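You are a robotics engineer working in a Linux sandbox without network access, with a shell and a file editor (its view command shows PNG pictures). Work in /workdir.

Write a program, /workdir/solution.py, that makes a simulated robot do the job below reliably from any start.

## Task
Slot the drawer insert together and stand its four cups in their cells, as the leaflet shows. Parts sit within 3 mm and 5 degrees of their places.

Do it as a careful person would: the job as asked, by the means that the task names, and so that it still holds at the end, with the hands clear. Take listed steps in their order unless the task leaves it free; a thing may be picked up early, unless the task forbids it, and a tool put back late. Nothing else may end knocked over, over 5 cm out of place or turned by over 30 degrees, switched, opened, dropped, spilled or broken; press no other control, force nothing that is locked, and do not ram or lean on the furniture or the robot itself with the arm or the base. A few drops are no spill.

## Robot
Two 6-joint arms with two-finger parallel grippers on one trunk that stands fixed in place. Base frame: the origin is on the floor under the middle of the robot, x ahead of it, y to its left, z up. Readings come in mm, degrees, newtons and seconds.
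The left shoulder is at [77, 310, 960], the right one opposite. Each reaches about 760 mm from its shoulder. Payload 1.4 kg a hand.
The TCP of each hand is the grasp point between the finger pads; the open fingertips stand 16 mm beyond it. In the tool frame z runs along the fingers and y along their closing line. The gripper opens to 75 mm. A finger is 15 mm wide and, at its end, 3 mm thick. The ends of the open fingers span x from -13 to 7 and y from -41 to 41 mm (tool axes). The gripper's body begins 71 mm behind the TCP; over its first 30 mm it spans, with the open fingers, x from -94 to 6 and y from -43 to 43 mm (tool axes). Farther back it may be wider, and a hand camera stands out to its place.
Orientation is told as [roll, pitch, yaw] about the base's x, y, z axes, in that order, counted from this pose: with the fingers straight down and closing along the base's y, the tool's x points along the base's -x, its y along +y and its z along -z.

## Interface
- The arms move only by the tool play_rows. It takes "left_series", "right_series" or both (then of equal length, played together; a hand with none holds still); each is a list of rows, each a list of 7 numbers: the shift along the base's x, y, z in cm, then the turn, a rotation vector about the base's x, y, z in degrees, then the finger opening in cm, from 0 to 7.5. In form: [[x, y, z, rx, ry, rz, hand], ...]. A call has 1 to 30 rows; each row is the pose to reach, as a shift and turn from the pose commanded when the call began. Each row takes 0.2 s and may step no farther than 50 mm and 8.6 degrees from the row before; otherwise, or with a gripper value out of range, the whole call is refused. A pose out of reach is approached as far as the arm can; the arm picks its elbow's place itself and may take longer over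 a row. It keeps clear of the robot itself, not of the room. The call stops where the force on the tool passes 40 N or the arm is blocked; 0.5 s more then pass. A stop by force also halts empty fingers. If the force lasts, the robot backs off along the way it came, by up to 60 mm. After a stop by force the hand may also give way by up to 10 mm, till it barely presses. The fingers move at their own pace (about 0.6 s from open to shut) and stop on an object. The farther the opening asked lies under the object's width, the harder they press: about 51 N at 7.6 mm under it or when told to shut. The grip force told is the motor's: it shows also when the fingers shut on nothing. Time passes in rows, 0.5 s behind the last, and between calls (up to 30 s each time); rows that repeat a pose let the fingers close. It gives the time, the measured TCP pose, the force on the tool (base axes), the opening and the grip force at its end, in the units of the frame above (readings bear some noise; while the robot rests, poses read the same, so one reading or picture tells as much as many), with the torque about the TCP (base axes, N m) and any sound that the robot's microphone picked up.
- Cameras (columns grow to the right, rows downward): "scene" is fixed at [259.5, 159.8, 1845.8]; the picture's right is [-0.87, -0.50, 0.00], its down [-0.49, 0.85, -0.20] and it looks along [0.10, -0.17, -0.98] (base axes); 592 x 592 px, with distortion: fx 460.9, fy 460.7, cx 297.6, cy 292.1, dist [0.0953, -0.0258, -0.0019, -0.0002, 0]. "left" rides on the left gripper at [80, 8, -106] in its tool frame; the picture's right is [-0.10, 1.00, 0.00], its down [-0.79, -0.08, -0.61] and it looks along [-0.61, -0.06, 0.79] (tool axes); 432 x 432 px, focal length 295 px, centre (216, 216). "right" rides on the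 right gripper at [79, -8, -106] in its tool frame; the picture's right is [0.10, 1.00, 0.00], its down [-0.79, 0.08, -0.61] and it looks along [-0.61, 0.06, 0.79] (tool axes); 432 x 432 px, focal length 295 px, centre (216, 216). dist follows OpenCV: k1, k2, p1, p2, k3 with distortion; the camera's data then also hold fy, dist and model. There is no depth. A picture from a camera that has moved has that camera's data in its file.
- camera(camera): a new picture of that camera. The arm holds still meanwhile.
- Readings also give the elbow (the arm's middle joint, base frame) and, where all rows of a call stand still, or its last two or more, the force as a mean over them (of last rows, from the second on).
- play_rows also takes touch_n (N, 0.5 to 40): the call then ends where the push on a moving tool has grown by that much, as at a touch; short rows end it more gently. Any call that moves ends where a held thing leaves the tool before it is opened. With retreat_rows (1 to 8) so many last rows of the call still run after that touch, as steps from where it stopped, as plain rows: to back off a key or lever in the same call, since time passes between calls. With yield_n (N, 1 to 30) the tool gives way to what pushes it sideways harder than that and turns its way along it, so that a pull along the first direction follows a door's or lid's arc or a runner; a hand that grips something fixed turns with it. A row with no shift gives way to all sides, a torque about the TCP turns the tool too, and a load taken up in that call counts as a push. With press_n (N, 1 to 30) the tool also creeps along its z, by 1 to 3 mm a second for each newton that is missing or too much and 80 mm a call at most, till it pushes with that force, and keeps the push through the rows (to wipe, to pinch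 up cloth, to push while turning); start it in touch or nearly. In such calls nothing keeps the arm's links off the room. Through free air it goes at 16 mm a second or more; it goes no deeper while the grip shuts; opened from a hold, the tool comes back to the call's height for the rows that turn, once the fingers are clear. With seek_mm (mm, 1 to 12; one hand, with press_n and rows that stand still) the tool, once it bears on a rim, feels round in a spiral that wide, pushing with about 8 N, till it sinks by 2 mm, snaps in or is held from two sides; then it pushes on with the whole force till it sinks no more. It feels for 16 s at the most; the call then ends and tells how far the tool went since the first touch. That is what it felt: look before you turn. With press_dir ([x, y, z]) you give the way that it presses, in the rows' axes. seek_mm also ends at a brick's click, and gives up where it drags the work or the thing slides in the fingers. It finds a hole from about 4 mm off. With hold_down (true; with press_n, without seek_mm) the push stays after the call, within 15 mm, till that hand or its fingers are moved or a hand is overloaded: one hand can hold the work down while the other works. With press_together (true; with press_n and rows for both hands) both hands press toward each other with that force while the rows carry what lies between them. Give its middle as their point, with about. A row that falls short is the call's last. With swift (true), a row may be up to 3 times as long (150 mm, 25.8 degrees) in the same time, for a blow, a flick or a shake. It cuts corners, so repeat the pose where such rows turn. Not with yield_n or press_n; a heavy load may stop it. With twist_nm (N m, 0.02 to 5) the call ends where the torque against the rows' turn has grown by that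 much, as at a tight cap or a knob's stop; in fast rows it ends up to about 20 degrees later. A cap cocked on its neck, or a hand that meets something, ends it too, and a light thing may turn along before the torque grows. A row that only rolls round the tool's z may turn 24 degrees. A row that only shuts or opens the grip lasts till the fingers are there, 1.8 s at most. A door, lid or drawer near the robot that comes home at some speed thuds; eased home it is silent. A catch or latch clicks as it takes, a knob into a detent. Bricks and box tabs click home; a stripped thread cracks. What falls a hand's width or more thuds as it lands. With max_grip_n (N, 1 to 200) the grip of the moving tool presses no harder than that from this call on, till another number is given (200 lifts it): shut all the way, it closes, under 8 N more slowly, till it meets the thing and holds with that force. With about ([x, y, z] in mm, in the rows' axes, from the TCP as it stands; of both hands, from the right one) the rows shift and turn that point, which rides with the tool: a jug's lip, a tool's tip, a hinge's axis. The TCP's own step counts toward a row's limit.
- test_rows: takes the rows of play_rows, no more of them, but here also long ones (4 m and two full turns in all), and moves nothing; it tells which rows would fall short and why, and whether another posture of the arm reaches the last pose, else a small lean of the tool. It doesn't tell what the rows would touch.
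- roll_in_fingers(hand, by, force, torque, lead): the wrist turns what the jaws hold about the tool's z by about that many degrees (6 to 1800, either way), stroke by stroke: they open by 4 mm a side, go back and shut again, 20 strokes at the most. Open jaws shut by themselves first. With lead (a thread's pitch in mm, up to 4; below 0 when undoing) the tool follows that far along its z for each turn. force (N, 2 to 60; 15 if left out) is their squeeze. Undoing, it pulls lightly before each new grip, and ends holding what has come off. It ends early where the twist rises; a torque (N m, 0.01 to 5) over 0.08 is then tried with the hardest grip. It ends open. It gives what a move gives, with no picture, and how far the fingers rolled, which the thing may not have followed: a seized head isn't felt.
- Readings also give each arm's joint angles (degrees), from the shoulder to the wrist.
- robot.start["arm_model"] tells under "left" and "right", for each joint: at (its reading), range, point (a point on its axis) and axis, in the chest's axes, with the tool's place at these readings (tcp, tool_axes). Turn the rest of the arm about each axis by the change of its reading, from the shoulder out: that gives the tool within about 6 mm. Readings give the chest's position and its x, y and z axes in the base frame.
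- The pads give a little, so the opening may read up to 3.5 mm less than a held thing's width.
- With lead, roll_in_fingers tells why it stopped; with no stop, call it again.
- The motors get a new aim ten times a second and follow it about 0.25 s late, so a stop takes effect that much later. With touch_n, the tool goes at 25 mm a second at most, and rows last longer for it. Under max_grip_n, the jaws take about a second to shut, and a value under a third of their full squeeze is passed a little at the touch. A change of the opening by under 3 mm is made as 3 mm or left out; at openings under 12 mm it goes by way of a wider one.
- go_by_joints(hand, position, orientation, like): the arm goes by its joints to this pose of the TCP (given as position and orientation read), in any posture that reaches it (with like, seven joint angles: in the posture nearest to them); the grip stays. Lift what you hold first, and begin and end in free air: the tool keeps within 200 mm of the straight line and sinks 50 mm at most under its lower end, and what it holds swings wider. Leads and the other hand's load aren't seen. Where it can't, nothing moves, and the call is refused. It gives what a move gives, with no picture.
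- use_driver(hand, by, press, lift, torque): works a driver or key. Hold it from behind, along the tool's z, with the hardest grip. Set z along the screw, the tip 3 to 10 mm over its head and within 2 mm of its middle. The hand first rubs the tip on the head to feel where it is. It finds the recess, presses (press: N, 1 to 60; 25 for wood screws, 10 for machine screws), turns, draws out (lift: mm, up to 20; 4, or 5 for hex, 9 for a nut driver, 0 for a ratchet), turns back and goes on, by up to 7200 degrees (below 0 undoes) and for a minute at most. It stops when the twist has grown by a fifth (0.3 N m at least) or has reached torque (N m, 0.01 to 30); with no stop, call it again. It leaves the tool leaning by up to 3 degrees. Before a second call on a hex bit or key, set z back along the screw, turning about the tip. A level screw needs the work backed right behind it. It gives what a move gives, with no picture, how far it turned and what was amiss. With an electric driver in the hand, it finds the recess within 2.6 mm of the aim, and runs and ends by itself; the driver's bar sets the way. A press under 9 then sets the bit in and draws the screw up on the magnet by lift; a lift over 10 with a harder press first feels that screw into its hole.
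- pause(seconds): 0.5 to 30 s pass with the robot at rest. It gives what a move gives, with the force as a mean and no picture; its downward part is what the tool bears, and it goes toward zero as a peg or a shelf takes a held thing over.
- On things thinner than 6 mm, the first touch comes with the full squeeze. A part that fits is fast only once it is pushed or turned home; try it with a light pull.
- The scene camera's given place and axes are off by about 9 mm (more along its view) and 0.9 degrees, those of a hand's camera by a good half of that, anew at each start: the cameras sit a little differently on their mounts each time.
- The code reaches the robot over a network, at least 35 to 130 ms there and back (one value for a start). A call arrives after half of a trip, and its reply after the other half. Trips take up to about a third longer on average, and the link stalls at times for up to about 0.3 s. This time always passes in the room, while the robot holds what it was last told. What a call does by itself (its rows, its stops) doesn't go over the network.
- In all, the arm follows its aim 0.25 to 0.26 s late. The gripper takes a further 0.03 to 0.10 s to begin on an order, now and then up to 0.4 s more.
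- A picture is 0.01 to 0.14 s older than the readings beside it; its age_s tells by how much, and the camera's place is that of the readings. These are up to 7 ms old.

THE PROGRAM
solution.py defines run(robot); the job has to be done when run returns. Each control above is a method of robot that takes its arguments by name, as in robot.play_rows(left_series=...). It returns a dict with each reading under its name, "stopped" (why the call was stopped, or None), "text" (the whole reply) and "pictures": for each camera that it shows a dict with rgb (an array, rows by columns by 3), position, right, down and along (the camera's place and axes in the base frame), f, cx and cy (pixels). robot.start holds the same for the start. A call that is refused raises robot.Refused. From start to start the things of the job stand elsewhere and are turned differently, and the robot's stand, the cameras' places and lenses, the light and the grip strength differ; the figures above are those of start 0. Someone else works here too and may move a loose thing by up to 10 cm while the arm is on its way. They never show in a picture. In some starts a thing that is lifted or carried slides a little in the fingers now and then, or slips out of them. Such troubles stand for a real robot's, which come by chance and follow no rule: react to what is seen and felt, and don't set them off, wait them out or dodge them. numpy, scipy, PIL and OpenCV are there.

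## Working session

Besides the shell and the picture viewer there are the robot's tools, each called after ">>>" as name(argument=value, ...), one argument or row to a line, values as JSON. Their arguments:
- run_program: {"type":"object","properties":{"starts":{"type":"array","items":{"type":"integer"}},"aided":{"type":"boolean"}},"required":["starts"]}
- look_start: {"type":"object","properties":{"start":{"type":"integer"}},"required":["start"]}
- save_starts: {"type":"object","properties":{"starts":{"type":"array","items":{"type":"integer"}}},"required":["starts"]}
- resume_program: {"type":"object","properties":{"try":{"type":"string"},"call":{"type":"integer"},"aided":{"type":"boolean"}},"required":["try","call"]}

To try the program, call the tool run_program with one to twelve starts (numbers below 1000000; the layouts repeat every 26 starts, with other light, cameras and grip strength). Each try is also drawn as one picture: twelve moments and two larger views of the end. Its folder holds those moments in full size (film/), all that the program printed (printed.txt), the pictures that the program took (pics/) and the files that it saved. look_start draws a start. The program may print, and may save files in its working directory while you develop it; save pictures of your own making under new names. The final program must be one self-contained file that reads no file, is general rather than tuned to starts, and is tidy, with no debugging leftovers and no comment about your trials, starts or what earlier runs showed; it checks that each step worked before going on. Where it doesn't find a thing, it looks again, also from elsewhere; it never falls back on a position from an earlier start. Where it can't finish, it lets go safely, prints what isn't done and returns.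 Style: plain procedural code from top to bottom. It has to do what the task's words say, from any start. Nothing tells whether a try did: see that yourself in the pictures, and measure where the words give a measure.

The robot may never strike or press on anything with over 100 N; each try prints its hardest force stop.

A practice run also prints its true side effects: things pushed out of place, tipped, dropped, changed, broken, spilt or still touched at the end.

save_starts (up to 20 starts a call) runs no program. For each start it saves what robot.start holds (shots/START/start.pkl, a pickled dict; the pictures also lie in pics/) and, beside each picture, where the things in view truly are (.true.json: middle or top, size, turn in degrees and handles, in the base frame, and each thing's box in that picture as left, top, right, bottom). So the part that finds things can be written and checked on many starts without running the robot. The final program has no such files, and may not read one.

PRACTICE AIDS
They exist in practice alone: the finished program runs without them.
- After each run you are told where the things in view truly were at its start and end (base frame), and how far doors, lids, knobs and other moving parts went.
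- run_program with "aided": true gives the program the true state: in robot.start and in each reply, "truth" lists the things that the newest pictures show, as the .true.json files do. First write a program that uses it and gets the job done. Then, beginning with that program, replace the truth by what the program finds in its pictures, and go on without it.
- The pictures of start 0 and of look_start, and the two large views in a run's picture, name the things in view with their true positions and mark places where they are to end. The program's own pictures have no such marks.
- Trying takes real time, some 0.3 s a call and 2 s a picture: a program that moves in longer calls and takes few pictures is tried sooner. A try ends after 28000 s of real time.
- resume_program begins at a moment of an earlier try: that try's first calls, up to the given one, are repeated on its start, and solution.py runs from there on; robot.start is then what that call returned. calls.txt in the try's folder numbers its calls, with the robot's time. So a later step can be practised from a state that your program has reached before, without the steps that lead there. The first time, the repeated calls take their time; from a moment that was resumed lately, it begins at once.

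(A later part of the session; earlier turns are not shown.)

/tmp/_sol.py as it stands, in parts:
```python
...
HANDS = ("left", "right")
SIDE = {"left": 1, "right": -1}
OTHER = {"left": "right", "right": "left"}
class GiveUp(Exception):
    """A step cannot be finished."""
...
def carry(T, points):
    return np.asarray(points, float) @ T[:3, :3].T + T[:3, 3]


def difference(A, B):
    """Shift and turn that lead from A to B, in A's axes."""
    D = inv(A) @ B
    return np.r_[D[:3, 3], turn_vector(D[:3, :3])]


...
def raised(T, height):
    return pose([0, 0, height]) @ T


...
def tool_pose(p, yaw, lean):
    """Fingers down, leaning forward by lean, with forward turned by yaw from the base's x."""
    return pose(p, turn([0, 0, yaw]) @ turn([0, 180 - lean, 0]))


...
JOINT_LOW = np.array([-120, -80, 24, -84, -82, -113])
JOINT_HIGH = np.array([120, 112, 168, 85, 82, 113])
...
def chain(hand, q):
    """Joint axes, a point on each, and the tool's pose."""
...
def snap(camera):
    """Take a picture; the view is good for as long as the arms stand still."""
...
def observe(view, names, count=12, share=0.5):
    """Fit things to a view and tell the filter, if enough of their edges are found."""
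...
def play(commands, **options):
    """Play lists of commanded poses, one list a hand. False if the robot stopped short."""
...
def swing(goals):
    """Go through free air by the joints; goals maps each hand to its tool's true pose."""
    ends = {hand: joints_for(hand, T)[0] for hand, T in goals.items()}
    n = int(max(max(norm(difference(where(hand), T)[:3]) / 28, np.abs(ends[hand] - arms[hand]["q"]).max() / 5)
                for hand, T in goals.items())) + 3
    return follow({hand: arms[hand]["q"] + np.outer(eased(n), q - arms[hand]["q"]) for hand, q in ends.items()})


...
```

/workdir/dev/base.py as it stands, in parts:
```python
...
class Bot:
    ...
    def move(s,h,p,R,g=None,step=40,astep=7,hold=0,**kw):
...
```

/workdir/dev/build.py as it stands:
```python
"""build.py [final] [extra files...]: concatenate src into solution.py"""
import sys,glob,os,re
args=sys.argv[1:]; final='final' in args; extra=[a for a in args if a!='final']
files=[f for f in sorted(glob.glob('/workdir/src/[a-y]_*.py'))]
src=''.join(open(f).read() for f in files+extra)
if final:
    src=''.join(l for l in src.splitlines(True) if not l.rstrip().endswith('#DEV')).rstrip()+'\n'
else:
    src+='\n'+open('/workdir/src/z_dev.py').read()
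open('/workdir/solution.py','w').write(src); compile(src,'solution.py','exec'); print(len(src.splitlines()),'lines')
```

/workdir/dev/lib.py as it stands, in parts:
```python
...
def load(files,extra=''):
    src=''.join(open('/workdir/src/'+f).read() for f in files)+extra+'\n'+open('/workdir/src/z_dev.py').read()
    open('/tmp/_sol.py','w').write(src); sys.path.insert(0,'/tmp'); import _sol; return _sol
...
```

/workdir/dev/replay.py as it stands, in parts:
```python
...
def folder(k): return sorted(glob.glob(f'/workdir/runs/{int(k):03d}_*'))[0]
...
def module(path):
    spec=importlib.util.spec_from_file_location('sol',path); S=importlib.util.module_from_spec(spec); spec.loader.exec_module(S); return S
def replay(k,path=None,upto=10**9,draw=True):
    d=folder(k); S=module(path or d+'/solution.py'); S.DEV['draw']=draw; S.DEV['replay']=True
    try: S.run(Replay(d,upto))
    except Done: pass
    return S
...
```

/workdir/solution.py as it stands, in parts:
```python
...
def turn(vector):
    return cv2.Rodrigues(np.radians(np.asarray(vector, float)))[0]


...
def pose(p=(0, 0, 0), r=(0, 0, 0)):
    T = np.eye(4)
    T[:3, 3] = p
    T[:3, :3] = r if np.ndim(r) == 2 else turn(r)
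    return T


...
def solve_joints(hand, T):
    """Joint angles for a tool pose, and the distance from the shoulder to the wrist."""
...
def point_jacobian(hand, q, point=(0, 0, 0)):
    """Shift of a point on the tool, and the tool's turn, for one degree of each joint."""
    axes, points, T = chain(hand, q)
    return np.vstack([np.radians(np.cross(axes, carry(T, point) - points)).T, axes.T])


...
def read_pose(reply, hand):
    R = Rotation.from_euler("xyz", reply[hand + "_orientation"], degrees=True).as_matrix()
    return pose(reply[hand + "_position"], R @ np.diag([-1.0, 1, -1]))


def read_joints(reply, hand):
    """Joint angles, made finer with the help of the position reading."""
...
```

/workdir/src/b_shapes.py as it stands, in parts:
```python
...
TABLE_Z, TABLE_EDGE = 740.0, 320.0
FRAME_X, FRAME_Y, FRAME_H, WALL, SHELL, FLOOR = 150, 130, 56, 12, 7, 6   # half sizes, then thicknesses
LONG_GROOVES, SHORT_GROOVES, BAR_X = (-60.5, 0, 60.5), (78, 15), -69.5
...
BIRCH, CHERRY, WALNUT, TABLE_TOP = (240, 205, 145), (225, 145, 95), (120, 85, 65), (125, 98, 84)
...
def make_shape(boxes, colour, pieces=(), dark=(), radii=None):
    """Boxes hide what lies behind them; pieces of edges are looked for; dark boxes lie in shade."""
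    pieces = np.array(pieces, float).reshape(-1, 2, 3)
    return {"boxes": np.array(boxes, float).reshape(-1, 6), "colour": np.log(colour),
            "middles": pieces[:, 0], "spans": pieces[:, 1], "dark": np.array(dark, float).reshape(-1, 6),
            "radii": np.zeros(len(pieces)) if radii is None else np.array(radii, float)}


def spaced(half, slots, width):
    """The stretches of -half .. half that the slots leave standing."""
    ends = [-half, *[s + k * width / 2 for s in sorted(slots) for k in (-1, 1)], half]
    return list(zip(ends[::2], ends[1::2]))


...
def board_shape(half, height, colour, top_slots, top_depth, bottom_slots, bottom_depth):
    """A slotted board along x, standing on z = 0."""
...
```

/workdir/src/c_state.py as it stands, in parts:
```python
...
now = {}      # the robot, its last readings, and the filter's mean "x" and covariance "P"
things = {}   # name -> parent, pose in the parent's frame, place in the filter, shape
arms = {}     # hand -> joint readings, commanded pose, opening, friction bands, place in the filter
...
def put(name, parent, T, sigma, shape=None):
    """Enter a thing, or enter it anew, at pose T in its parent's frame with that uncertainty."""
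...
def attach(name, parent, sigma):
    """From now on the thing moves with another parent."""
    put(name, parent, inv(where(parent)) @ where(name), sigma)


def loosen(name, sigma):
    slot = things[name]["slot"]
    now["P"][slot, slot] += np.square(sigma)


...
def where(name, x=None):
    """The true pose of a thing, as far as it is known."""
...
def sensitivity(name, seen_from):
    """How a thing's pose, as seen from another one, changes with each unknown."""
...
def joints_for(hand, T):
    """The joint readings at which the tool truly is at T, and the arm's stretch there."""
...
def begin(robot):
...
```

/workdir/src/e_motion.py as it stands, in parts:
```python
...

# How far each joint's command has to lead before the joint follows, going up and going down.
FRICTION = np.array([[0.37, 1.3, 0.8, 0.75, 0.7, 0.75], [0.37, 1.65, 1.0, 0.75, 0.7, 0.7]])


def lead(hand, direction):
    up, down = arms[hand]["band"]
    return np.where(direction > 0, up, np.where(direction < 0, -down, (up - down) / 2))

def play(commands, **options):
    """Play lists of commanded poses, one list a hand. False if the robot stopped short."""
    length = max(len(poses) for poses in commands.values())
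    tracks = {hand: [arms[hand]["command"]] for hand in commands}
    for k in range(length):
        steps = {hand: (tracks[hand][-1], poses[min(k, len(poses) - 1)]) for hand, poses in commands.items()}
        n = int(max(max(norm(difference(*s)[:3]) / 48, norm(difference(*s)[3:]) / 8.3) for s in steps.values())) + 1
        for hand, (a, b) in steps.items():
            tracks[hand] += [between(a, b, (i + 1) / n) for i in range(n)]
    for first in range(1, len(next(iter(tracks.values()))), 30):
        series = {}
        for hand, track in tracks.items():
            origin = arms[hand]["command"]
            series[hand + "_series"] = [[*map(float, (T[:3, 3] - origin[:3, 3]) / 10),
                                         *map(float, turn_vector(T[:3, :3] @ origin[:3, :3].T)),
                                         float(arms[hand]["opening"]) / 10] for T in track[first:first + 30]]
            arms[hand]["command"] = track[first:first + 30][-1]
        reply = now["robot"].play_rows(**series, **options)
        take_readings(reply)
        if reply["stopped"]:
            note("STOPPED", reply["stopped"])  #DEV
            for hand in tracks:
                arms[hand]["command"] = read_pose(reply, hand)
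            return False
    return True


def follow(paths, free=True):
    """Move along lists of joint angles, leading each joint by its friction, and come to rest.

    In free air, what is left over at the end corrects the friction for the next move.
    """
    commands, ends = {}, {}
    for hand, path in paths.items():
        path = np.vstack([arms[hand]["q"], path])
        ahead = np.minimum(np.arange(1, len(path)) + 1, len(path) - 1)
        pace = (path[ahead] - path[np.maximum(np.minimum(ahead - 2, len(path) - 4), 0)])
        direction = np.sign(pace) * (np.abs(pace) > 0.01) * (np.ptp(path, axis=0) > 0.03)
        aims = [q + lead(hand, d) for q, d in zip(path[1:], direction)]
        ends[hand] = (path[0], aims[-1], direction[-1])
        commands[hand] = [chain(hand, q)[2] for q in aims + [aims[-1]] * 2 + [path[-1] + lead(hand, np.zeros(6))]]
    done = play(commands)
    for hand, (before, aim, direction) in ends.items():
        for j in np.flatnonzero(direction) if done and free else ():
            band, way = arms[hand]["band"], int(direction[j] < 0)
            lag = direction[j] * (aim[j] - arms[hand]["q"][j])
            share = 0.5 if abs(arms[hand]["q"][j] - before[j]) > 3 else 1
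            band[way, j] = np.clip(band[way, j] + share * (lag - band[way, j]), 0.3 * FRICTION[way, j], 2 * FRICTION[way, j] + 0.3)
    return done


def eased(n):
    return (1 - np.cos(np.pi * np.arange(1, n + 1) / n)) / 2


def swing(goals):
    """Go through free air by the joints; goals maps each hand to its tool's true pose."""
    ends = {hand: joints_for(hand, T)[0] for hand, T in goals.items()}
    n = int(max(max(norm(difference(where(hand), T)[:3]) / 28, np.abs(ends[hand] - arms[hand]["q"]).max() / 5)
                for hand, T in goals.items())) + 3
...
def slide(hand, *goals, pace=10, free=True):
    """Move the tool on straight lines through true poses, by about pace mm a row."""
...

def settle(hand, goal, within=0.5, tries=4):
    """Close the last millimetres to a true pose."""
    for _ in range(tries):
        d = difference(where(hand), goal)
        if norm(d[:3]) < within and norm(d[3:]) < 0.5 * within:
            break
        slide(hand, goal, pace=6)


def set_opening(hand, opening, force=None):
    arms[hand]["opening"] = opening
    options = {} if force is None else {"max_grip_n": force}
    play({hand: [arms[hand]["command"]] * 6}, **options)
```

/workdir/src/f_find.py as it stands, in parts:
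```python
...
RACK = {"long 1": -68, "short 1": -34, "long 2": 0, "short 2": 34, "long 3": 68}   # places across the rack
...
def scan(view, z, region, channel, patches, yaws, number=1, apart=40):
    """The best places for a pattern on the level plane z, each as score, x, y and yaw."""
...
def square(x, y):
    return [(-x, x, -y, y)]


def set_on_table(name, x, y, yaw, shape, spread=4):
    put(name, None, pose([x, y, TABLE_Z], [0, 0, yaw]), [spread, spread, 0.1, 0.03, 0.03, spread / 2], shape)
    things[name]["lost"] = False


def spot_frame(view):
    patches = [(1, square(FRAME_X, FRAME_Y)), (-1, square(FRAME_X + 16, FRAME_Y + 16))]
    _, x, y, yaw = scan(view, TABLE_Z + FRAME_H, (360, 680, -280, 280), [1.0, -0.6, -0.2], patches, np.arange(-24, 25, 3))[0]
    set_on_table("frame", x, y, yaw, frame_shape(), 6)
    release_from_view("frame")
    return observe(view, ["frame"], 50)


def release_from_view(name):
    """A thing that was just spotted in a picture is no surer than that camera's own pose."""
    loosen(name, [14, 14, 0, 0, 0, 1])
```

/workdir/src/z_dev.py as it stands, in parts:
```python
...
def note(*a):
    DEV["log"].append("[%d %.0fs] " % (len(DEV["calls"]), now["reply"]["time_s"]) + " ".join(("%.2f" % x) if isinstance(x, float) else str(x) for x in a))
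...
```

```bash
cd /workdir/dev; cat > a2.py <<'EOF'
import replay,sys,numpy as np,pickle
S=replay.module(replay.folder(6)+'/solution.py'); start0,calls=pickle.load(open(replay.folder(6)+'/calls.pkl','rb'))
np.set_printoptions(precision=2,suppress=True,linewidth=220)
h='right'
def test(rnd,show=False):
    start=dict(start0); cmd=S.read_pose(start,h); q=S.read_joints(start,h); L=[]
    for i,(n,kw,rep) in enumerate(calls,1):
        start={**start,**rep}; q1=S.read_joints(start,h)
        if n=='play_rows' and h+'_series' in kw:
            R=rnd(np.array(kw[h+'_series']))
            Ts=[S.pose(cmd[:3,3]+r[:3]*10,S.turn(r[3:6])@cmd[:3,:3]) for r in R]; prev=cmd; cmd=Ts[-1]
            if 17<i<67: L.append((i,q1-q,S.solve_joints(h,Ts[-2])[0]-q1,Ts[-2][:3,3],Ts[-2][:3,3]-prev[:3,3],Ts[-1][:3,3]-Ts[-2][:3,3],q1))
        q=q1
    M=np.array([l[1] for l in L]); G=np.array([l[2] for l in L]); out=[]; E=np.full_like(G,np.nan)
    for j in range(6):
        for s in(1,-1):
            k=M[:,j]*s>.09; E[k,j]=G[k,j]-G[k,j].mean()
    print(np.nanstd(E,0))
    if show:
        for l,e in zip(L,E):
            if np.isfinite(e[1:4]).all():
                J=S.point_jacobian(h,l[6]); x=J@np.nan_to_num(e); print(l[0],e,x[:3],x[3:],'aim',l[3],'step',l[4],'back',l[5])
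test(lambda r:r,True)
for d in(.05,.1,.2): test(lambda r:np.c_[np.round(r[:,:3]/d)*d,r[:,3:]])
EOF
python3 a2.py
```

```text
[0.18 0.14 0.38 0.18 0.22 0.06]
18 [  nan -0.12 -0.03  0.02 -0.08 -0.06] [0.47 0.07 0.99] [ 0.03 -0.16  0.04] aim [378.6    0.29 825.37] step [-1.62 -0.59 -8.43] back [1.98 0.75 8.01]
21 [  nan  0.17 -0.35  0.18 -0.04   nan] [0.69 0.48 0.2 ] [-0.03 -0.02 -0.01] aim [384.19  -3.69 824.39] step [ 4.07 -4.36 -8.52] back [-1.46  5.89  8.68]
22 [  nan  0.26 -0.41  0.18   nan   nan] [ 0.75  0.7  -0.16] [-0.01  0.02  0.  ] aim [381.06   0.49 823.98] step [-1.67 -1.7  -9.08] back [1.85 1.73 8.79]
25 [ 0.07 -0.09  0.1  -0.08   nan   nan] [-0.34  0.39  0.26] [ 0.05 -0.06  0.07] aim [379.08   6.46 825.02] step [-3.88  4.19 -7.56] back [ 4.48 -0.95  8.29]
27 [  nan  0.   -0.1   0.14   nan  0.08] [-0.11 -0.05  0.37] [-0.04  0.06 -0.08] aim [384.35   5.84 840.74] step [1.53 0.96 8.03] back [-1.99 -1.44 -8.43]
33 [ 0.02 -0.13  0.4  -0.43 -0.06  0.03] [-0.14 -0.11 -0.73] [ 0.07 -0.15 -0.02] aim [379.61   8.29 837.27] step [-2.37  3.25  8.38] back [-0.07 -2.93 -8.13]
34 [  nan  0.24 -0.33  0.1    nan  0.08] [ 0.59  0.61 -0.39] [-0.01  0.03 -0.07] aim [384.3    2.14 836.97] step [ 4.75 -3.21  7.84] back [-4.67  2.43 -8.01]
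45 [  nan -0.02 -0.02 -0.18 -0.07   nan] [0.84 0.51 0.29] [ 0.11 -0.21 -0.01] aim [384.21  -4.77 823.24] step [ 3.68 -5.88 -9.61] back [-2.76  6.25  9.93]
46 [-0.07  0.19 -0.19  0.18 -0.54   nan] [ 1.4  -1.68 -0.64] [-0.52 -0.23 -0.16] aim [386.66  -0.22 843.03] step [ 5.2  -1.7   9.86] back [-4.78  1.77 -9.39]
54 [  nan -0.2   0.19 -0.24  0.06   nan] [0.18 0.41 0.72] [ 0.22 -0.14  0.01] aim [378.1    3.74 823.35] step [-2.68  0.48 -8.28] back [2.87 0.01 8.33]
57 [  nan -0.08  0.17 -0.1    nan   nan] [-0.25 -0.24 -0.14] [ 0.01 -0.01  0.  ] aim [379.69   5.15 841.22] step [-1.01  1.66  9.4 ] back [-0.13 -2.73 -8.23]
59 [  nan -0.03  0.12 -0.16  0.11   nan] [-0.15  0.3  -0.24] [0.13 0.02 0.02] aim [381.9    2.08 840.81] step [ 2.54 -0.25  7.99] back [-2.56  0.16 -8.06]
62 [ 0.03  0.04 -0.3   0.11  0.07 -0.06] [0.71 1.19 0.87] [ 0.15 -0.08  0.1 ] aim [373.37   0.18 773.71] step [ -5.97  -2.06 -59.05] back [ 6.48  2.8  13.29]
64 [  nan  0.13 -0.21  0.06   nan   nan] [ 0.45  0.43 -0.15] [ 0.01 -0.01  0.  ] aim [380.01  -2.46 777.38] step [-0.06 -5.1  -9.39] back [0.31 5.12 9.23]
[0.17 0.17 0.4  0.2  0.22 0.07]
[0.22 0.23 0.58 0.27 0.22 0.1 ]
[0.27 0.17 0.52 0.37 0.23 0.15]
```

```bash
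cd /workdir; cat > dev/x2.py <<'EOF'
def run(robot):
    begin(robot)
    h = "right"
    swing({h: tool_pose((430, -300, 880), 0, 15)})
    def go(d, n=1, tag=""):
        T = pose(d) @ arms[h]["command"]; q0 = arms[h]["q"]; p0 = np.array(now["reply"][h + "_position"])
        play({h: [T] * n})
        p = np.array(now["reply"][h + "_position"])
        note(tag, np.array(d), "moved", p - p0, "lag", T[:3, 3] - p, "qlag", solve_joints(h, T)[0] - arms[h]["q"], "dq", arms[h]["q"] - q0)
    go([15, 15, -15], 2)
    for k in range(3): go([0, 0, 0], 3)
    for k in range(14): go([.3, .3, -.2])
    for k in range(3): go([0, 0, 0], 5)
    for k in range(6): go([1, 1, -.6])
    go([-25, -25, 25], 2)
    for k in range(14): go([-.3, -.3, .2], 3)
    for k in range(4):
        go([4, 4, -6], 1, "relax"); go([-4, -4, 6], 3, "load")
    for k in range(4):
        go([4, 4, -6], 1, "relax"); go([-4.5, -4.5, 6.3], 3, "load+")
EOF
python3 dev/build.py dev/x2.py
```

```text
858 lines
```

>>> run_program(
  starts=[0],
)

```text
start 0: the program ran to its end; ended at 65 s after 59 calls; force stops 0; side effects: none; picture: runs/007_start0/film.png
truly, at the start (base frame, mm): insert frame middle [520.0, 0.0, 768.0], turned -91.0 degrees; short divider middle [525.0, 279.0, 765.0], turned 0.0 degrees; short divider middle [525.0, 211.0, 765.0], turned 0.0 degrees; long divider middle [525.0, 313.0, 765.0], turned 0.0 degrees; long divider middle [525.0, 245.0, 765.0], turned 0.0 degrees; long divider middle [525.0, 177.0, 765.0], turned 0.0 degrees; walnut rest bar middle [525.0, -160.0, 757.0], turned 0.0 degrees; teal insert cup middle [720.0, -299.0, 773.0], turned -161.0 degrees; white insert cup middle [365.0, -224.0, 773.0], turned 28.0 degrees; white insert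 cup middle [454.0, -305.0, 773.0], turned -87.0 degrees; teal insert cup middle [371.0, -310.0, 773.0], turned -159.0 degrees; brown mailer left front ear middle [397.0, -478.0, 741.0], turned to -0.0 degrees (shut 90.0, open 0.0); brown mailer front wall middle [396.0, -600.0, 741.0], turned to 0.0 degrees (shut 90.0, open 0.0); brown mailer left outer wall middle [490.0, -469.0, 741.0], turned to 0.0 degrees (shut 90.0, open 0.0); brown mailer left wall top middle [490.0, -433.0, 741.0], turned to 0.0 degrees (shut 90.0, open 0.0); brown mailer left inner wall middle [490.0, -398.0, 741.0], turned to 0.0 degrees (shut 90.0, open 0.0)
truly, at the end (base frame, mm): insert frame middle [520.0, 0.0, 768.0], turned -91.0 degrees; short divider middle [525.0, 279.0, 765.0], turned 0.0 degrees; short divider middle [525.0, 211.0, 765.0], turned 0.0 degrees; long divider middle [525.0, 313.0, 765.0], turned 0.0 degrees; long divider middle [525.0, 245.0, 765.0], turned 0.0 degrees; long divider middle [525.0, 177.0, 765.0], turned 0.0 degrees; walnut rest bar middle [525.0, -160.0, 757.0], turned 0.0 degrees; teal insert cup middle [720.0, -299.0, 773.0], turned -161.0 degrees; white insert cup middle [365.0, -224.0, 773.0], turned 28.0 degrees; white insert cup middle [454.0, -305.0, 773.0], turned -87.0 degrees; teal insert cup middle [371.0, -310.0, 773.0], turned -159.0 degrees; brown mailer left inner wall middle [490.0, -398.0, 741.0], turned to 0.0 degrees (shut 90.0, open 0.0); brown mailer left wall top middle [490.0, -433.0, 741.0], turned to 0.0 degrees (shut 90.0, open 0.0); brown mailer left outer wall middle [490.0, -469.0, 741.0], turned to 0.0 degrees (shut 90.0, open 0.0); brown mailer left front ear middle [397.0, -478.0, 741.0], turned to -0.0 degrees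 (shut 90.0, open 0.0); brown mailer left back ear middle [583.0, -478.0, 741.0], turned to 0.0 degrees (shut 90.0, open 0.0)
truly, parts that move: brown mailer left front ear turns from 90 (shut) to 0 (open) degrees: -0 at the start, -0 to -0 on the way, -0 at the end; brown mailer front wall turns from 90 (shut) to 0 (open) degrees: 0 at the start, 0 to 0 on the way, 0 at the end; brown mailer left outer wall turns from 90 (shut) to 0 (open) degrees: 0 at the start, 0 to 0 on the way, 0 at the end; brown mailer left wall top turns from 90 (shut) to 0 (open) degrees: 0 at the start, 0 to 0 on the way, 0 at the end; brown mailer left inner wall turns from 90 (shut) to 0 (open) degrees: 0 at the start, 0 to 0 on the way, 0 at the end; brown mailer left back ear turns from 90 (shut) to 0 (open) degrees: 0 at the start, 0 to 0 on the way, 0 at the end
```

```bash
cd /workdir; cat $(ls -d runs/* | tail -1)/log.txt
```

```text
[2 5s]  [ 15  15 -15] moved [  9.   14.5 -10.6] lag [ 7.79  0.12 -0.48] qlag [ 0.2   0.64 -0.72 -1.1  -0.71  0.77] dq [ 2.08  2.99 -1.72 -0.91 -0.11  1.4 ]
[3 6s]  [0 0 0] moved [1.1 0.1 0.2] lag [ 6.69  0.02 -0.68] qlag [ 0.17  0.62 -0.65 -0.92 -0.68  0.68] dq [ 0.03  0.02 -0.07 -0.18 -0.03  0.09]
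[4 7s]  [0 0 0] moved [0.1 0.  0.1] lag [ 6.59  0.02 -0.78] qlag [ 0.17  0.57 -0.57 -0.97 -0.68  0.68] dq [-0.    0.05 -0.08  0.04  0.   -0.  ]
[5 8s]  [0 0 0] moved [0.2 0.1 0. ] lag [ 6.39 -0.08 -0.78] qlag [ 0.16  0.56 -0.55 -0.95 -0.68  0.68] dq [ 0.01  0.01 -0.02 -0.02  0.    0.  ]
[6 9s]  [ 0.3  0.3 -0.2] moved [0.1 0.  0.1] lag [ 6.59  0.22 -1.08] qlag [ 0.21  0.64 -0.61 -0.95 -0.7   0.72] dq [-0.   -0.01 -0.01 -0.   -0.   -0.  ]
[7 10s]  [ 0.3  0.3 -0.2] moved [0.2 0.  0. ] lag [ 6.69  0.52 -1.28] qlag [ 0.23  0.72 -0.66 -0.95 -0.62  0.66] dq [ 0.02  0.01 -0.02 -0.02 -0.09  0.1 ]
[8 11s]  [ 0.3  0.3 -0.2] moved [0.3 0.1 0. ] lag [ 6.69  0.72 -1.48] qlag [ 0.26  0.76 -0.66 -0.96 -0.63  0.7 ] dq [ 0.01  0.04 -0.07  0.01  0.    0.  ]
[9 12s]  [ 0.3  0.3 -0.2] moved [0.1 0.  0. ] lag [ 6.89  1.02 -1.68] qlag [ 0.3   0.83 -0.72 -0.96 -0.64  0.74] dq [-0.    0.   -0.01 -0.01 -0.    0.  ]
[10 13s]  [ 0.3  0.3 -0.2] moved [0.1 0.1 0.1] lag [ 7.09  1.22 -1.98] qlag [ 0.34  0.92 -0.78 -0.97 -0.66  0.78] dq [ 0.01 -0.01 -0.01 -0.01  0.    0.  ]
[11 14s]  [ 0.3  0.3 -0.2] moved [0.7 0.2 0.1] lag [ 6.69  1.32 -2.28] qlag [ 0.37  0.92 -0.72 -0.97 -0.67  0.72] dq [ 0.01  0.08 -0.13 -0.01  0.    0.1 ]
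[12 15s]  [ 0.3  0.3 -0.2] moved [ 0.2  0.1 -0.5] lag [ 6.79  1.52 -1.98] qlag [ 0.41  0.91 -0.79 -0.89 -0.69  0.66] dq [ 0.    0.09  0.   -0.09  0.    0.1 ]
[13 15s]  [ 0.3  0.3 -0.2] moved [0.2 0.2 0. ] lag [ 6.89  1.62 -2.18] qlag [ 0.4   0.95 -0.8  -0.91 -0.68  0.71] dq [ 0.05  0.04 -0.06  0.01 -0.02 -0.01]
[14 16s]  [ 0.3  0.3 -0.2] moved [ 0.1  0.2 -0.5] lag [ 7.09  1.72 -1.88] qlag [ 0.42  0.94 -0.84 -0.9  -0.7   0.75] dq [ 0.02  0.1  -0.02 -0.02  0.01  0.  ]
[15 17s]  [ 0.3  0.3 -0.2] moved [1.4 0.4 0.3] lag [ 5.99  1.62 -2.38] qlag [ 0.41  0.84 -0.6  -0.93 -0.69  0.69] dq [ 0.06  0.17 -0.3   0.01 -0.02  0.1 ]
[16 18s]  [ 0.3  0.3 -0.2] moved [0.1 0.1 0. ] lag [ 6.19  1.82 -2.58] qlag [ 0.41  0.92 -0.67 -0.93 -0.62  0.73] dq [ 0.04  0.   -0.01 -0.01 -0.08  0.  ]
[17 19s]  [ 0.3  0.3 -0.2] moved [ 0.5  0.1 -0.6] lag [ 5.99  2.02 -2.18] qlag [ 0.45  0.79 -0.57 -0.96 -0.63  0.67] dq [ 0.    0.21 -0.17  0.02  0.    0.1 ]
[18 20s]  [ 0.3  0.3 -0.2] moved [0.1 0.1 0.1] lag [ 6.19  2.22 -2.48] qlag [ 0.48  0.88 -0.63 -0.96 -0.65  0.71] dq [ 0.01 -0.01 -0.01 -0.01  0.    0.  ]
[19 20s]  [ 0.3  0.3 -0.2] moved [ 0.   1.2 -0.4] lag [ 6.49  1.32 -2.28] qlag [ 0.35  0.87 -0.67 -0.96 -0.65  0.65] dq [ 0.18  0.08 -0.02 -0.01 -0.01  0.1 ]
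[20 22s]  [0 0 0] moved [0.2 0.1 0.1] lag [ 6.29  1.22 -2.38] qlag [ 0.34  0.88 -0.65 -0.95 -0.65  0.65] dq [ 0.01 -0.   -0.02 -0.01  0.    0.  ]
[21 24s]  [0 0 0] moved [0.2 0.1 0.1] lag [ 6.09  1.12 -2.48] qlag [ 0.33  0.85 -0.59 -0.97 -0.65  0.65] dq [ 0.01  0.02 -0.06  0.02  0.    0.  ]
[22 25s]  [0 0 0] moved [0.  0.2 0.2] lag [ 6.09  0.92 -2.68] qlag [ 0.31  0.89 -0.62 -0.91 -0.66  0.65] dq [ 0.02 -0.04  0.03 -0.05  0.01  0.  ]
[23 26s]  [ 1.   1.  -0.6] moved [ 0.   0.  -1.8] lag [ 7.09  1.92 -1.48] qlag [ 0.46  0.84 -0.82 -0.89 -0.7   0.68] dq [-0.01  0.31 -0.04 -0.04 -0.    0.1 ]
[24 27s]  [ 1.   1.  -0.6] moved [2.1 0.7 0.2] lag [ 5.99  2.22 -2.28] qlag [ 0.48  0.8  -0.59 -0.93 -0.64  0.71] dq [ 0.12  0.3  -0.48  0.02 -0.09  0.1 ]
[25 28s]  [ 1.   1.  -0.6] moved [ 0.5  1.1 -1.3] lag [ 6.49  2.12 -1.58] qlag [ 0.45  0.74 -0.65 -0.94 -0.66  0.75] dq [ 0.16  0.33 -0.19 -0.   -0.02  0.1 ]
[26 29s]  [ 1.   1.  -0.6] moved [ 0.3  1.2 -0.6] lag [ 7.19  1.92 -1.58] qlag [ 0.42  0.85 -0.83 -0.92 -0.69  0.78] dq [ 0.17  0.15 -0.07 -0.03 -0.01  0.1 ]
[27 29s]  [ 1.   1.  -0.6] moved [2.4 0.9 0.5] lag [ 5.79  2.02 -2.68] qlag [ 0.45  0.87 -0.6  -0.92 -0.67  0.8 ] dq [ 0.1   0.24 -0.48 -0.01 -0.06  0.11]
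[28 30s]  [ 1.   1.  -0.6] moved [-0.1  0.6 -0.6] lag [ 6.89  2.42 -2.68] qlag [ 0.48  1.01 -0.8  -0.96 -0.66  0.75] dq [ 0.1   0.13 -0.05  0.03 -0.04  0.19]
[29 31s]  [-25 -25  25] moved [-11.3 -22.2  20.4] lag [-6.81 -0.38  1.92] qlag [-0.07 -1.02  0.92  0.69  0.19 -0.64] dq [-3.07 -5.1   2.57  1.17  0.11 -2.1 ]
[30 32s]  [-0.3 -0.3  0.2] moved [-1.4 -0.2 -0.3] lag [-5.71 -0.48  2.42] qlag [-0.1  -1.07  0.88  0.5   0.21 -0.59] dq [-0.01 -0.03  0.09  0.21 -0.01 -0.1 ]
[31 34s]  [-0.3 -0.3  0.2] moved [-0.1  0.   0. ] lag [-5.91 -0.78  2.62] qlag [-0.15 -1.14  0.93  0.51  0.22 -0.63] dq [ 0.   -0.    0.01  0.01  0.   -0.  ]
[32 35s]  [-0.3 -0.3  0.2] moved [-0.5 -0.3 -0.3] lag [-5.71 -0.78  3.12] qlag [-0.18 -1.25  0.97  0.43  0.24 -0.48] dq [-0.02  0.03  0.01  0.1  -0.01 -0.2 ]
[33 36s]  [-0.3 -0.3  0.2] moved [-0.1  0.   0. ] lag [-5.91 -1.08  3.32] qlag [-0.22 -1.32  1.02  0.44  0.26 -0.52] dq [ 0.   -0.    0.01  0.01  0.   -0.  ]
[34 37s]  [-0.3 -0.3  0.2] moved [-1.   0.  -0.4] lag [-5.21 -1.38  3.92] qlag [-0.27 -1.34  0.9   0.45  0.27 -0.57] dq [ 0.   -0.05  0.18  0.01 -0.   -0.  ]
[35 39s]  [-0.3 -0.3  0.2] moved [-0.1 -0.1  0. ] lag [-5.41 -1.58  4.12] qlag [-0.28 -1.41  0.95  0.46  0.25 -0.62] dq [-0.04 -0.    0.01  0.01  0.03  0.01]
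[36 40s]  [-0.3 -0.3  0.2] moved [-0.2 -0.1 -0.1] lag [-5.51 -1.78  4.42] qlag [-0.32 -1.49  0.98  0.47  0.27 -0.56] dq [-0.    0.    0.02  0.01 -0.   -0.1 ]
[37 41s]  [-0.3 -0.3  0.2] moved [-0.6 -0.5  0.1] lag [-5.21 -1.58  4.52] qlag [-0.32 -1.52  1.04  0.32  0.3  -0.5 ] dq [-0.05 -0.04  0.    0.17 -0.02 -0.11]
[38 42s]  [-0.3 -0.3  0.2] moved [-0.1 -0.1  0. ] lag [-5.41 -1.78  4.72] qlag [-0.36 -1.56  1.04  0.37  0.32 -0.55] dq [-0.01 -0.03  0.05 -0.02 -0.   -0.  ]
[39 44s]  [-0.3 -0.3  0.2] moved [-0.6  0.1 -0.1] lag [-5.11 -2.18  5.02] qlag [-0.42 -1.56  0.97  0.38  0.33 -0.59] dq [ 0.01 -0.08  0.12  0.    0.    0.  ]
[40 45s]  [-0.3 -0.3  0.2] moved [-0.1  0.   0. ] lag [-5.31 -2.48  5.22] qlag [-0.47 -1.63  1.02  0.39  0.34 -0.64] dq [-0.   -0.    0.01  0.01 -0.   -0.  ]
[41 46s]  [-0.3 -0.3  0.2] moved [-0.7 -0.3  0. ] lag [-4.91 -2.48  5.42] qlag [-0.46 -1.58  0.9   0.43  0.33 -0.59] dq [-0.05 -0.12  0.17 -0.02  0.02 -0.09]
[42 47s]  [-0.3 -0.3  0.2] moved [-0.2 -0.1  0. ] lag [-5.01 -2.68  5.62] qlag [-0.5  -1.65  0.94  0.43  0.35 -0.63] dq [-0.01 -0.01  0.02  0.02 -0.   -0.  ]
[43 48s]  [-0.3 -0.3  0.2] moved [-0.3 -1.5  0.7] lag [-5.01 -1.48  5.12] qlag [-0.33 -1.56  0.94  0.42  0.37 -0.58] dq [-0.21 -0.16  0.06  0.03 -0.01 -0.1 ]
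[44 49s] relax [ 4  4 -6] moved [ 0.2  1.6 -0.1] lag [-1.21  0.92 -0.78] qlag [ 0.06 -0.38  0.72 -0.55  0.18  0.02] dq [ 0.23  0.06 -0.04 -0.01  0.01  0.  ]
[45 50s] load [-4 -4  6] moved [-0.4 -1.6  0. ] lag [-4.81 -1.48  5.22] qlag [-0.33 -1.56  0.92  0.41  0.37 -0.58] dq [-0.23 -0.05  0.06  0.02 -0.01 -0.  ]
[46 51s] relax [ 4  4 -6] moved [0.4 1.6 0. ] lag [-1.21  0.92 -0.78] qlag [ 0.03 -0.4   0.76 -0.61  0.22  0.03] dq [ 0.26  0.07 -0.09  0.04 -0.02 -0.  ]
[47 52s] load [-4 -4  6] moved [-0.4 -1.5  0. ] lag [-4.81 -1.58  5.22] qlag [-0.34 -1.54  0.88  0.44  0.36 -0.58] dq [-0.25 -0.09  0.14 -0.07  0.02  0.01]
[48 53s] relax [ 4  4 -6] moved [ 0.1  1.4 -0.1] lag [-0.91  1.02 -0.68] qlag [ 0.05 -0.4   0.73 -0.64  0.22  0.03] dq [ 0.24  0.09 -0.11  0.1  -0.03 -0.01]
[49 54s] load [-4 -4  6] moved [-0.6 -1.6  0.1] lag [-4.31 -1.38  5.22] qlag [-0.33 -1.53  0.87  0.33  0.37 -0.48] dq [-0.25 -0.1   0.11  0.01  0.02 -0.09]
[50 55s] relax [ 4  4 -6] moved [ 0.1  1.1 -0.2] lag [-0.41  1.52 -0.58] qlag [ 0.13 -0.35  0.66 -0.66  0.21  0.03] dq [ 0.17  0.05 -0.05  0.02 -0.01  0.1 ]
[51 57s] load [-4 -4  6] moved [-0.2 -1.3  0. ] lag [-4.21 -1.18  5.42] qlag [-0.31 -1.55  0.86  0.33  0.38 -0.48] dq [-0.19 -0.04  0.06 -0.02  0.   -0.1 ]
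[52 57s] relax [ 4  4 -6] moved [ 0.2  1.3 -0.1] lag [-0.41  1.52 -0.48] qlag [ 0.13 -0.34  0.62 -0.63  0.21  0.03] dq [ 0.19  0.02 -0.01 -0.02 -0.    0.1 ]
[53 59s] load+ [-4.5 -4.5  6.3] moved [-0.4 -1.3  0.1] lag [-4.51 -1.68  5.72] qlag [-0.38 -1.66  0.94  0.34  0.4  -0.55] dq [-0.19 -0.03  0.03  0.04  0.   -0.1 ]
[54 60s] relax [ 4  4 -6] moved [0.1 1.  0.2] lag [-0.61  1.32 -0.48] qlag [ 0.11 -0.41  0.7  -0.64  0.22 -0.05] dq [ 0.13 -0.02 -0.01  0.    0.01  0.1 ]
[55 61s] load+ [-4.5 -4.5  6.3] moved [-0.1 -1.6  0.9] lag [-5.01 -1.58  4.92] qlag [-0.38 -1.52  0.94  0.4   0.41 -0.53] dq [-0.22 -0.24  0.11 -0.03 -0.01 -0.2 ]
[56 62s] relax [ 4  4 -6] moved [ 0.   1.3 -0.2] lag [-1.01  1.12 -0.88] qlag [ 0.05 -0.35  0.71 -0.6   0.24  0.08] dq [ 0.2   0.06 -0.02  0.01  0.    0.  ]
[57 63s] load+ [-4.5 -4.5  6.3] moved [-1.2 -1.7 -0.2] lag [-4.31 -1.68  5.62] qlag [-0.39 -1.52  0.77  0.45  0.42 -0.51] dq [-0.27 -0.18  0.28 -0.03  0.02 -0.1 ]
[58 64s] relax [ 4  4 -6] moved [ 0.1  0.8 -0.1] lag [-0.41  1.52 -0.28] qlag [ 0.1  -0.37  0.6  -0.58  0.28  0.  ] dq [ 0.14  0.08 -0.08  0.04 -0.03  0.09]
[59 65s] load+ [-4.5 -4.5  6.3] moved [-0.1 -1.   0.2] lag [-4.81 -1.98  5.82] qlag [-0.45 -1.63  0.86  0.47  0.45 -0.59] dq [-0.16 -0.09  0.07 -0.03  0.02 -0.1 ]
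cpu 0
```

```bash
cd /workdir/dev; cat > a3.py <<'EOF'
import replay,sys,numpy as np,pickle
np.set_printoptions(precision=3,suppress=True,linewidth=220)
for k in (6,7):
  S=replay.module(replay.folder(k)+'/solution.py'); start0,calls=pickle.load(open(replay.folder(k)+'/calls.pkl','rb'))
  h='right'; start=dict(start0); cmd=S.read_pose(start,h); L=[];Tq=[]
  for i,(n,kw,rep) in enumerate(calls,1):
    start={**start,**rep}; q1=S.read_joints(start,h)
    if n=='play_rows' and h+'_series' in kw:
        r=np.array(kw[h+'_series'][-1]); cmd=S.pose(cmd[:3,3]+r[:3]*10,S.turn(r[3:6])@cmd[:3,:3])
        J=S.point_jacobian(h,q1); tau=np.degrees(J[:3]).T@np.array(rep[h+'_ft_force'])/1000+J[3:].T@np.array(rep[h+'_moment'])
        L.append(S.solve_joints(h,cmd)[0]-q1); Tq.append(tau)
  L=np.array(L);Tq=np.array(Tq)
  for j in range(6):
    p=np.polyfit(L[:,j],Tq[:,j],1); print(k,j+1,p,'zero at',-p[1]/p[0],'rms',np.std(Tq[:,j]-np.polyval(p,L[:,j])).round(3),'range',np.ptp(L[:,j]).round(2))
EOF
python3 a3.py
```

```text
6 1 [-0.5  -0.07] zero at -0.1468122080000613 rms 0.183 range 0.58
6 2 [1.   0.42] zero at -0.42009997211494904 rms 0.434 range 1.13
6 3 [-2.18 -0.21] zero at -0.09749448842045642 rms 0.707 range 0.9
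6 4 [1.47 0.  ] zero at -0.0019455102822211734 rms 0.525 range 0.81
6 5 [-0.27 -0.01] zero at -0.024610694186660592 rms 0.07 range 0.38
6 6 [-0.19 -0.01] zero at -0.06119331753243195 rms 0.085 range 0.58
7 1 [-0.78 -0.01] zero at -0.013496929926331825 rms 0.196 range 0.98
7 2 [0.47 0.23] zero at -0.4901763512146395 rms 0.293 range 2.67
7 3 [-2.4   0.49] zero at 0.2035457060909454 rms 0.313 range 1.88
7 4 [-2.04 -0.64] zero at -0.3151343278827116 rms 0.514 range 1.8
7 5 [0.18 0.01] zero at -0.084384456344909 rms 0.103 range 1.16
7 6 [-0.17  0.  ] zero at 0.02611622402703652 rms 0.036 range 1.45
```

```bash
cd /workdir/dev; cat > a3.py <<'EOF'
import replay,sys,numpy as np,pickle
np.set_printoptions(precision=3,suppress=True,linewidth=220)
D=[]
for k in (6,7):
  S=replay.module(replay.folder(k)+'/solution.py'); start0,calls=pickle.load(open(replay.folder(k)+'/calls.pkl','rb'))
  h='right'; start=dict(start0); cmd=S.read_pose(start,h)
  for i,(n,kw,rep) in enumerate(calls,1):
    start={**start,**rep}; q1=S.read_joints(start,h)
    if n=='play_rows' and h+'_series' in kw:
        r=np.array(kw[h+'_series'][-1]); cmd=S.pose(cmd[:3,3]+r[:3]*10,S.turn(r[3:6])@cmd[:3,:3])
        J=S.point_jacobian(h,q1); J=np.vstack([np.degrees(J[:3])/1000,J[3:]])
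        D.append((k,J,S.solve_joints(h,cmd)[0]-q1,np.r_[rep[h+'_ft_force'],rep[h+'_moment']]))
for name in('pos','full'):
  for k in (6,7):
    A=[];b=[]
    for kk,J,l,w in D:
        if kk!=k: continue
        M=np.linalg.pinv(J[:3].T) if name=='pos' else np.linalg.inv(J.T)[:3]
        A.append(np.c_[-M*l,np.eye(3)]); b.append(w[:3])
    A=np.vstack(A);b=np.concatenate(b); x=np.linalg.lstsq(A,b,rcond=None)[0]; print(name,k,x,np.std(A@x-b),np.std(b))
for kk,J,l,w in D[-32::3]: print(l,w)
EOF
python3 a3.py
```

```text
pos 6 [ 0.94  0.48  4.43  1.26  2.79  5.6   0.76  0.63 -0.12] 1.2249151052106013 1.5779203095832188
pos 7 [ 0.63  0.09  3.39  0.69 -0.22  2.23 -0.51  0.   -0.64] 0.618007382002876 3.269143415172368
full 6 [ 1.02  0.57  0.94 -0.42 -6.09 -0.05  0.35  0.26 -0.03] 1.1945537187282764 1.5779203095832188
full 7 [ 0.5   0.74  0.74  0.17  0.35  0.24 -1.53 -0.02 -0.43] 0.5855492538815288 3.269143415172368
[ 0.48  1.01 -0.8  -0.96 -0.66  0.75] [-6.3  -1.3   0.    0.05  0.08  0.08]
[-0.15 -1.14  0.93  0.51  0.22 -0.63] [ 6.1   1.   -0.7  -0.04 -0.04 -0.08]
[-0.27 -1.34  0.9   0.45  0.27 -0.57] [ 5.5   0.7   0.4  -0.05 -0.08 -0.08]
[-0.32 -1.52  1.04  0.32  0.3  -0.5 ] [ 5.5   1.3  -0.6   0.02 -0.07 -0.06]
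[-0.47 -1.63  1.02  0.39  0.34 -0.64] [ 6.1   0.5  -0.8  -0.04 -0.07 -0.04]
[-0.33 -1.56  0.94  0.42  0.37 -0.58] [ 6.    0.1  -0.7   0.   -0.09 -0.08]
[ 0.03 -0.4   0.76 -0.61  0.22  0.03] [ 2.6  -0.3   1.3  -0.02  0.02  0.01]
[-0.33 -1.53  0.87  0.33  0.37 -0.48] [ 4.9   1.9  -0.2  -0.03 -0.09 -0.06]
[ 0.13 -0.34  0.62 -0.63  0.21  0.03] [ 1.8  -0.3   1.   -0.05  0.05 -0.02]
[-0.38 -1.52  0.94  0.4   0.41 -0.53] [ 5.8   1.    0.    0.01 -0.11 -0.09]
[ 0.1  -0.37  0.6  -0.58  0.28  0.  ] [ 1.8   0.5   0.7  -0.04  0.12 -0.05]
```

```bash
cd /workdir; python3 - <<'EOF'
import re
s=open('src/e_motion.py').read()
a=s.index('# How far each'); b=s.index('def play(')
s=s[:a]+'''# How far each joint's command has to lead before the joint follows, going up and going down.
FRICTION = np.array([[0.4, 1.15, 0.75, 0.65, 0.65, 0.7], [0.4, 1.65, 0.9, 0.75, 0.7, 0.65]])
STIFFNESS = np.array([1.2, 1.2, 1.2, 0.18, 0.18, 0.18])   # N m for a degree


'''+s[b:]
a=s.index('def follow('); b=s.index('def eased(')
s=s[:a]+'''def follow(paths, free=True):
    """Move along lists of joint angles, leading each joint by its friction.

    In free air, what is left over at the end corrects the friction for the next move.
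    """
    commands, ends = {}, {}
    for hand, path in paths.items():
        arm = arms[hand]
        up, down = arm["band"]
        lead = np.clip(solve_joints(hand, arm["command"])[0] - arm["q"], -down, up)
        path = np.vstack([path, path[-1], path[-1]])
        turning_point, direction, commands[hand] = arm["q"], np.zeros(6), []
        for k, q in enumerate(path):
            step = path[min(k + 1, len(path) - 1)] - turning_point
            moves = (step * direction > 0) | (np.abs(step) > 0.07)
            direction = np.where(moves, np.sign(step), direction)
            turning_point = turning_point + moves * step
            lead = np.where(direction > 0, up, np.where(direction < 0, -down, lead))
            aim = np.where(direction != 0, q, arm["q"]) + lead
            commands[hand].append(chain(hand, aim)[2])
        ends[hand] = (arm["q"], aim, direction)
    done = play(commands)
    for hand, (before, aim, direction) in ends.items():
        for j in np.flatnonzero(direction) if done and free else ():
            band, way = arms[hand]["band"], int(direction[j] < 0)
            lag = direction[j] * (aim[j] - arms[hand]["q"][j])
            share = 0.3 if abs(arms[hand]["q"][j] - before[j]) > 10 else 0.6
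            band[way, j] = np.clip(band[way, j] + share * (lag - band[way, j]), 0.3 * FRICTION[way, j], 1.7 * FRICTION[way, j] + 0.2)
    return done


'''+s[b:]
s=s.replace('def settle(hand, goal, within=0.5, tries=4):','def settle(hand, goal, within=1.0, tries=3):').replace('norm(d[3:]) < 0.5 * within','norm(d[3:]) < 0.35 * within')
s=s.rstrip()+'''


# ---------------------------------------------------------------- where to look from

HAND_BALLS = np.array([[0, 0, 0, 25], [-12, 0, -38, 48], [-44, 0, -88, 66], [-44, 0, -160, 52], [30, 0, -112, 30], [80, 0, -106, 34]])


def reachable(hand, T, stretch=502):
    q, reach = joints_for(hand, T)
    return reach < stretch and (q > JOINT_LOW).all() and (q < JOINT_HIGH).all()


def arm_balls(hand, T):
    """Balls that cover the arm with its tool at T, each as middle and radius."""
    joints = chain(hand, solve_joints(hand, T)[0])[1]
    links = [[*(a + share * (b - a)), 48] for a, b in zip(joints[1:3], joints[2:4]) for share in (0.25, 0.5, 0.75, 1)]
    return np.vstack([np.c_[carry(T, HAND_BALLS[:, :3]), HAND_BALLS[:, 3]], links])


def clearance(balls, others):
    return (norm(balls[:, None, :3] - others[:, :3], axis=2) - balls[:, 3:] - others[:, 3]).min()


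def view_pose(hand, target, yaw, slant, distance):
    """The tool's pose from which its camera sees the target, at that slant from the vertical, clear of the fingers."""
    sight = tool_pose((0, 0, 0), yaw, slant)[:3, 2]
    return tool_pose(target - distance * sight, yaw, slant - 21) @ pose([-80, -8 * SIDE[hand], 106])


def viewpoint(hand, points, yaw, slant, distance, busy=()):
    """The tool's pose nearest to the wished view that sees the points past the other arm's busy poses."""
    points = np.atleast_2d(points)
    others = np.vstack([arm_balls(OTHER[hand], T) for T in busy or [where(OTHER[hand])]])
    changes = [(a, b, c) for a in range(-75, 76, 15) for b in range(-30, 31, 10) for c in range(0, 241, 40)]
    for a, b, c in sorted(changes, key=lambda v: norm(np.divide(v, [30, 15, 70]))):
        T = view_pose(hand, points.mean(0), yaw + a, slant + b, distance + c)
        if not 20 < slant + b < 72 or T[2, 3] < TABLE_Z + 125 or T[0, 3] < 200 or not reachable(hand, T, 495):
            continue
        lens = carry(T, [80, 0, -106])
        sights = np.array([[*(lens + share * (p - lens)), 0] for p in points for share in np.arange(0.2, 0.7, 0.1)])
        if clearance(arm_balls(hand, T), others) > 40 and clearance(sights, others) > 0:
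            return T
    raise GiveUp("found no place to look from")


'''
open('src/e_motion.py','w').write(s)
EOF
cat >> src/f_find.py <<'EOF'
def divider_shape(name):
    if name.startswith("long"):
        return board_shape(142, 50, BIRCH, [BAR_X], 11, SHORT_GROOVES, 25)
    return board_shape(122, 50, BIRCH, LONG_GROOVES, 25, [], 0)


def spot_rack(view):
    y = where("frame")[1, 3]
    tops = [(-divider_shape(name)["half"], divider_shape(name)["half"], v - 3, v + 3) for name, v in RACK.items()]
    _, x, y, yaw = scan(view, TABLE_Z + 50, (420, 640, y + 170, y + 380), [0.3, 0.7, 0], [(1, tops), (-1, square(150, 85))],
                        np.arange(-10, 11, 2))[0]
    rails = [[u - 12, u + 12, *part, 0, 12] for u in (-90, 90) for part in spaced(82, RACK.values(), 7)]
    set_on_table("rack", x, y, yaw, make_shape(rails, BIRCH), 6)
    for name, v in RACK.items():
        put(name, "rack", pose([0, v, 0]), [2, 0.5, 0.1, 1, 0.05, 0.2], divider_shape(name))
    release_from_view("rack")
    return observe(view, list(RACK), 40, 0.4)


EOF
cat > dev/x3.py <<'EOF'
SEATS = {"short 1": pose([78, 0, FLOOR], [0, 0, -90]), "short 2": pose([15, 0, FLOOR], [0, 0, -90]),
         "long 1": pose([0, -60.5, FLOOR]), "long 2": pose([0, 0, FLOOR]), "long 3": pose([0, 60.5, FLOOR])}

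def look(hand, names, count=12, share=0.5):
    return observe(snap(hand), names, count, share)

def rel(name):
    d = difference(where("frame") @ SEATS[name], where(name))
    H = sensitivity(name, "frame")
    note("   ", name, "vs seat", d, "sd", np.sqrt(np.diag(H @ now["P"] @ H.T)), "F", np.array(now["reply"]["left_ft_force"]))
    return d

def run(robot):
    begin(robot)
    for h in HANDS:
        observe(snap(h), [h + " fingers"], 30, .55)
    v = snap("scene"); spot_frame(v); spot_rack(v)
    swing({"left": viewpoint("left", carry(where("rack"), [0, 0, 50]), -20, 35, 300), "right": viewpoint("right", carry(where("frame"), [-60, -40, 50]), 45, 45, 330)})
    look("left", list(RACK)); look("right", ["frame"])
    h = "right"
    grip = lambda z: where("frame") @ tool_pose((-144, 0, z), 90, 15)
    swing({h: grip(130)}); look(h, ["frame"])
    slide(h, grip(90)); look(h, ["frame"])
    set_opening(h, 36); settle(h, grip(90))
    slide(h, grip(44)); settle(h, grip(44))
    set_opening(h, 0)
    home = where("frame")
    goal = pose([435, where("rack")[1, 3] - 240, TABLE_Z])
    slide(h, goal @ inv(home) @ grip(44), pace=6, free=False)
    set_opening(h, 36)
    set_on_table("frame", goal[0, 3], goal[1, 3], 0, None)
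    slide(h, raised(where(h), 90)); set_opening(h, 75)
    look(h, ["frame"])
    h, w = "left", "right"
    placed = []
    for name, seat in SEATS.items():
        note("=====", name)
        half = things[name]["shape"]["half"]
        grip = tool_pose((-35 if half < 130 else -35, 0, 38), 0, 28)
        B = lambda dx, lift, tilt: where("frame") @ seat @ pose([dx, 0, lift], [0, tilt, 0])
        busy = [B(0, lift, 0) @ grip for lift in (0, 90)]
        ends = carry(B(0, 0, 0), [[-half, 0, 55], [half, 0, 55]])
        V = viewpoint(w, ends, 20 if half < 130 else 75, 50, 300, busy)
        note("observer", V[:3, 3], *joints_for(w, V), "worker", *joints_for(h, busy[0]))
        swing({h: raised(where(name) @ grip, 90)})
        swing({w: V})
        rack = [n for n in RACK if things[n]["parent"] == "rack"]
        look(h, rack)
        slide(h, raised(where(name) @ grip, 42)); look(h, rack)
        set_opening(h, 22); settle(h, raised(where(name) @ grip, 42))
        slide(h, where(name) @ grip); settle(h, where(name) @ grip)
        set_opening(h, 0); note("gap", arms[h]["gap"])
        d = difference(where(name) @ grip, where(h)); note("grip error", d)
        G = inv(where(h)) @ where(name)
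        x = G[:3, 0] * [1, 0, 1]; x /= norm(x)
        G[:3, :3] = np.array([x, [0, 1, 0], np.cross(x, [0, 1, 0])]).T; G[1, 3] = 0
        put(name, h, G, [1.5, .4, 1.5, .5, .8, .4])
        slide(h, raised(where(h), 30), raised(where(h), 110), pace=14)
        look(h, [name]); note("in hand", difference(inv(grip), inv(where(h)) @ where(name)))
        tool = lambda T: T @ inv(where(name)) @ where(h)
        swing({h: tool(B(0, 95, 0))})
        look(h, ["frame", name] + placed); look(w, ["frame", name] + placed); rel(name)
        first = 1 if half < 130 else -1
        tilt = 3 * first
        rise = half * np.radians(3)
        for k in range(2):
            T = tool(B(-1.3 * first, 56 + rise, tilt)); slide(h, T); settle(h, T); rel(name)
            look(w, ["frame", name] + placed); look(h, ["frame", name] + placed); rel(name)
        for dx, lift, t in ((-1.3 * first, 43 + rise, tilt), (3 * first, 43 + rise, tilt), (2 * first, 40, 0), (0, 28, 0), (0, 15, 0), (0, -3, 0)):
            slide(h, tool(B(dx, lift, t)), pace=4, free=False); note("  to", dx, lift, t); rel(name)
            loosen("frame", [.3, .3, 0, 0, 0, .1]); loosen(name, [.2, .05, .2, .1, .3, .1])
            look(w, ["frame", name] + placed); rel(name)
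        set_opening(h, 22)
        attach(name, "frame", [.5, .5, 1, .5, .5, .2])
        slide(h, raised(where(h), 90)); set_opening(h, 75)
        placed.append(name)
        look(w, ["frame"] + placed); rel(name)
EOF
python3 dev/build.py dev/x3.py
```

```text
980 lines
```

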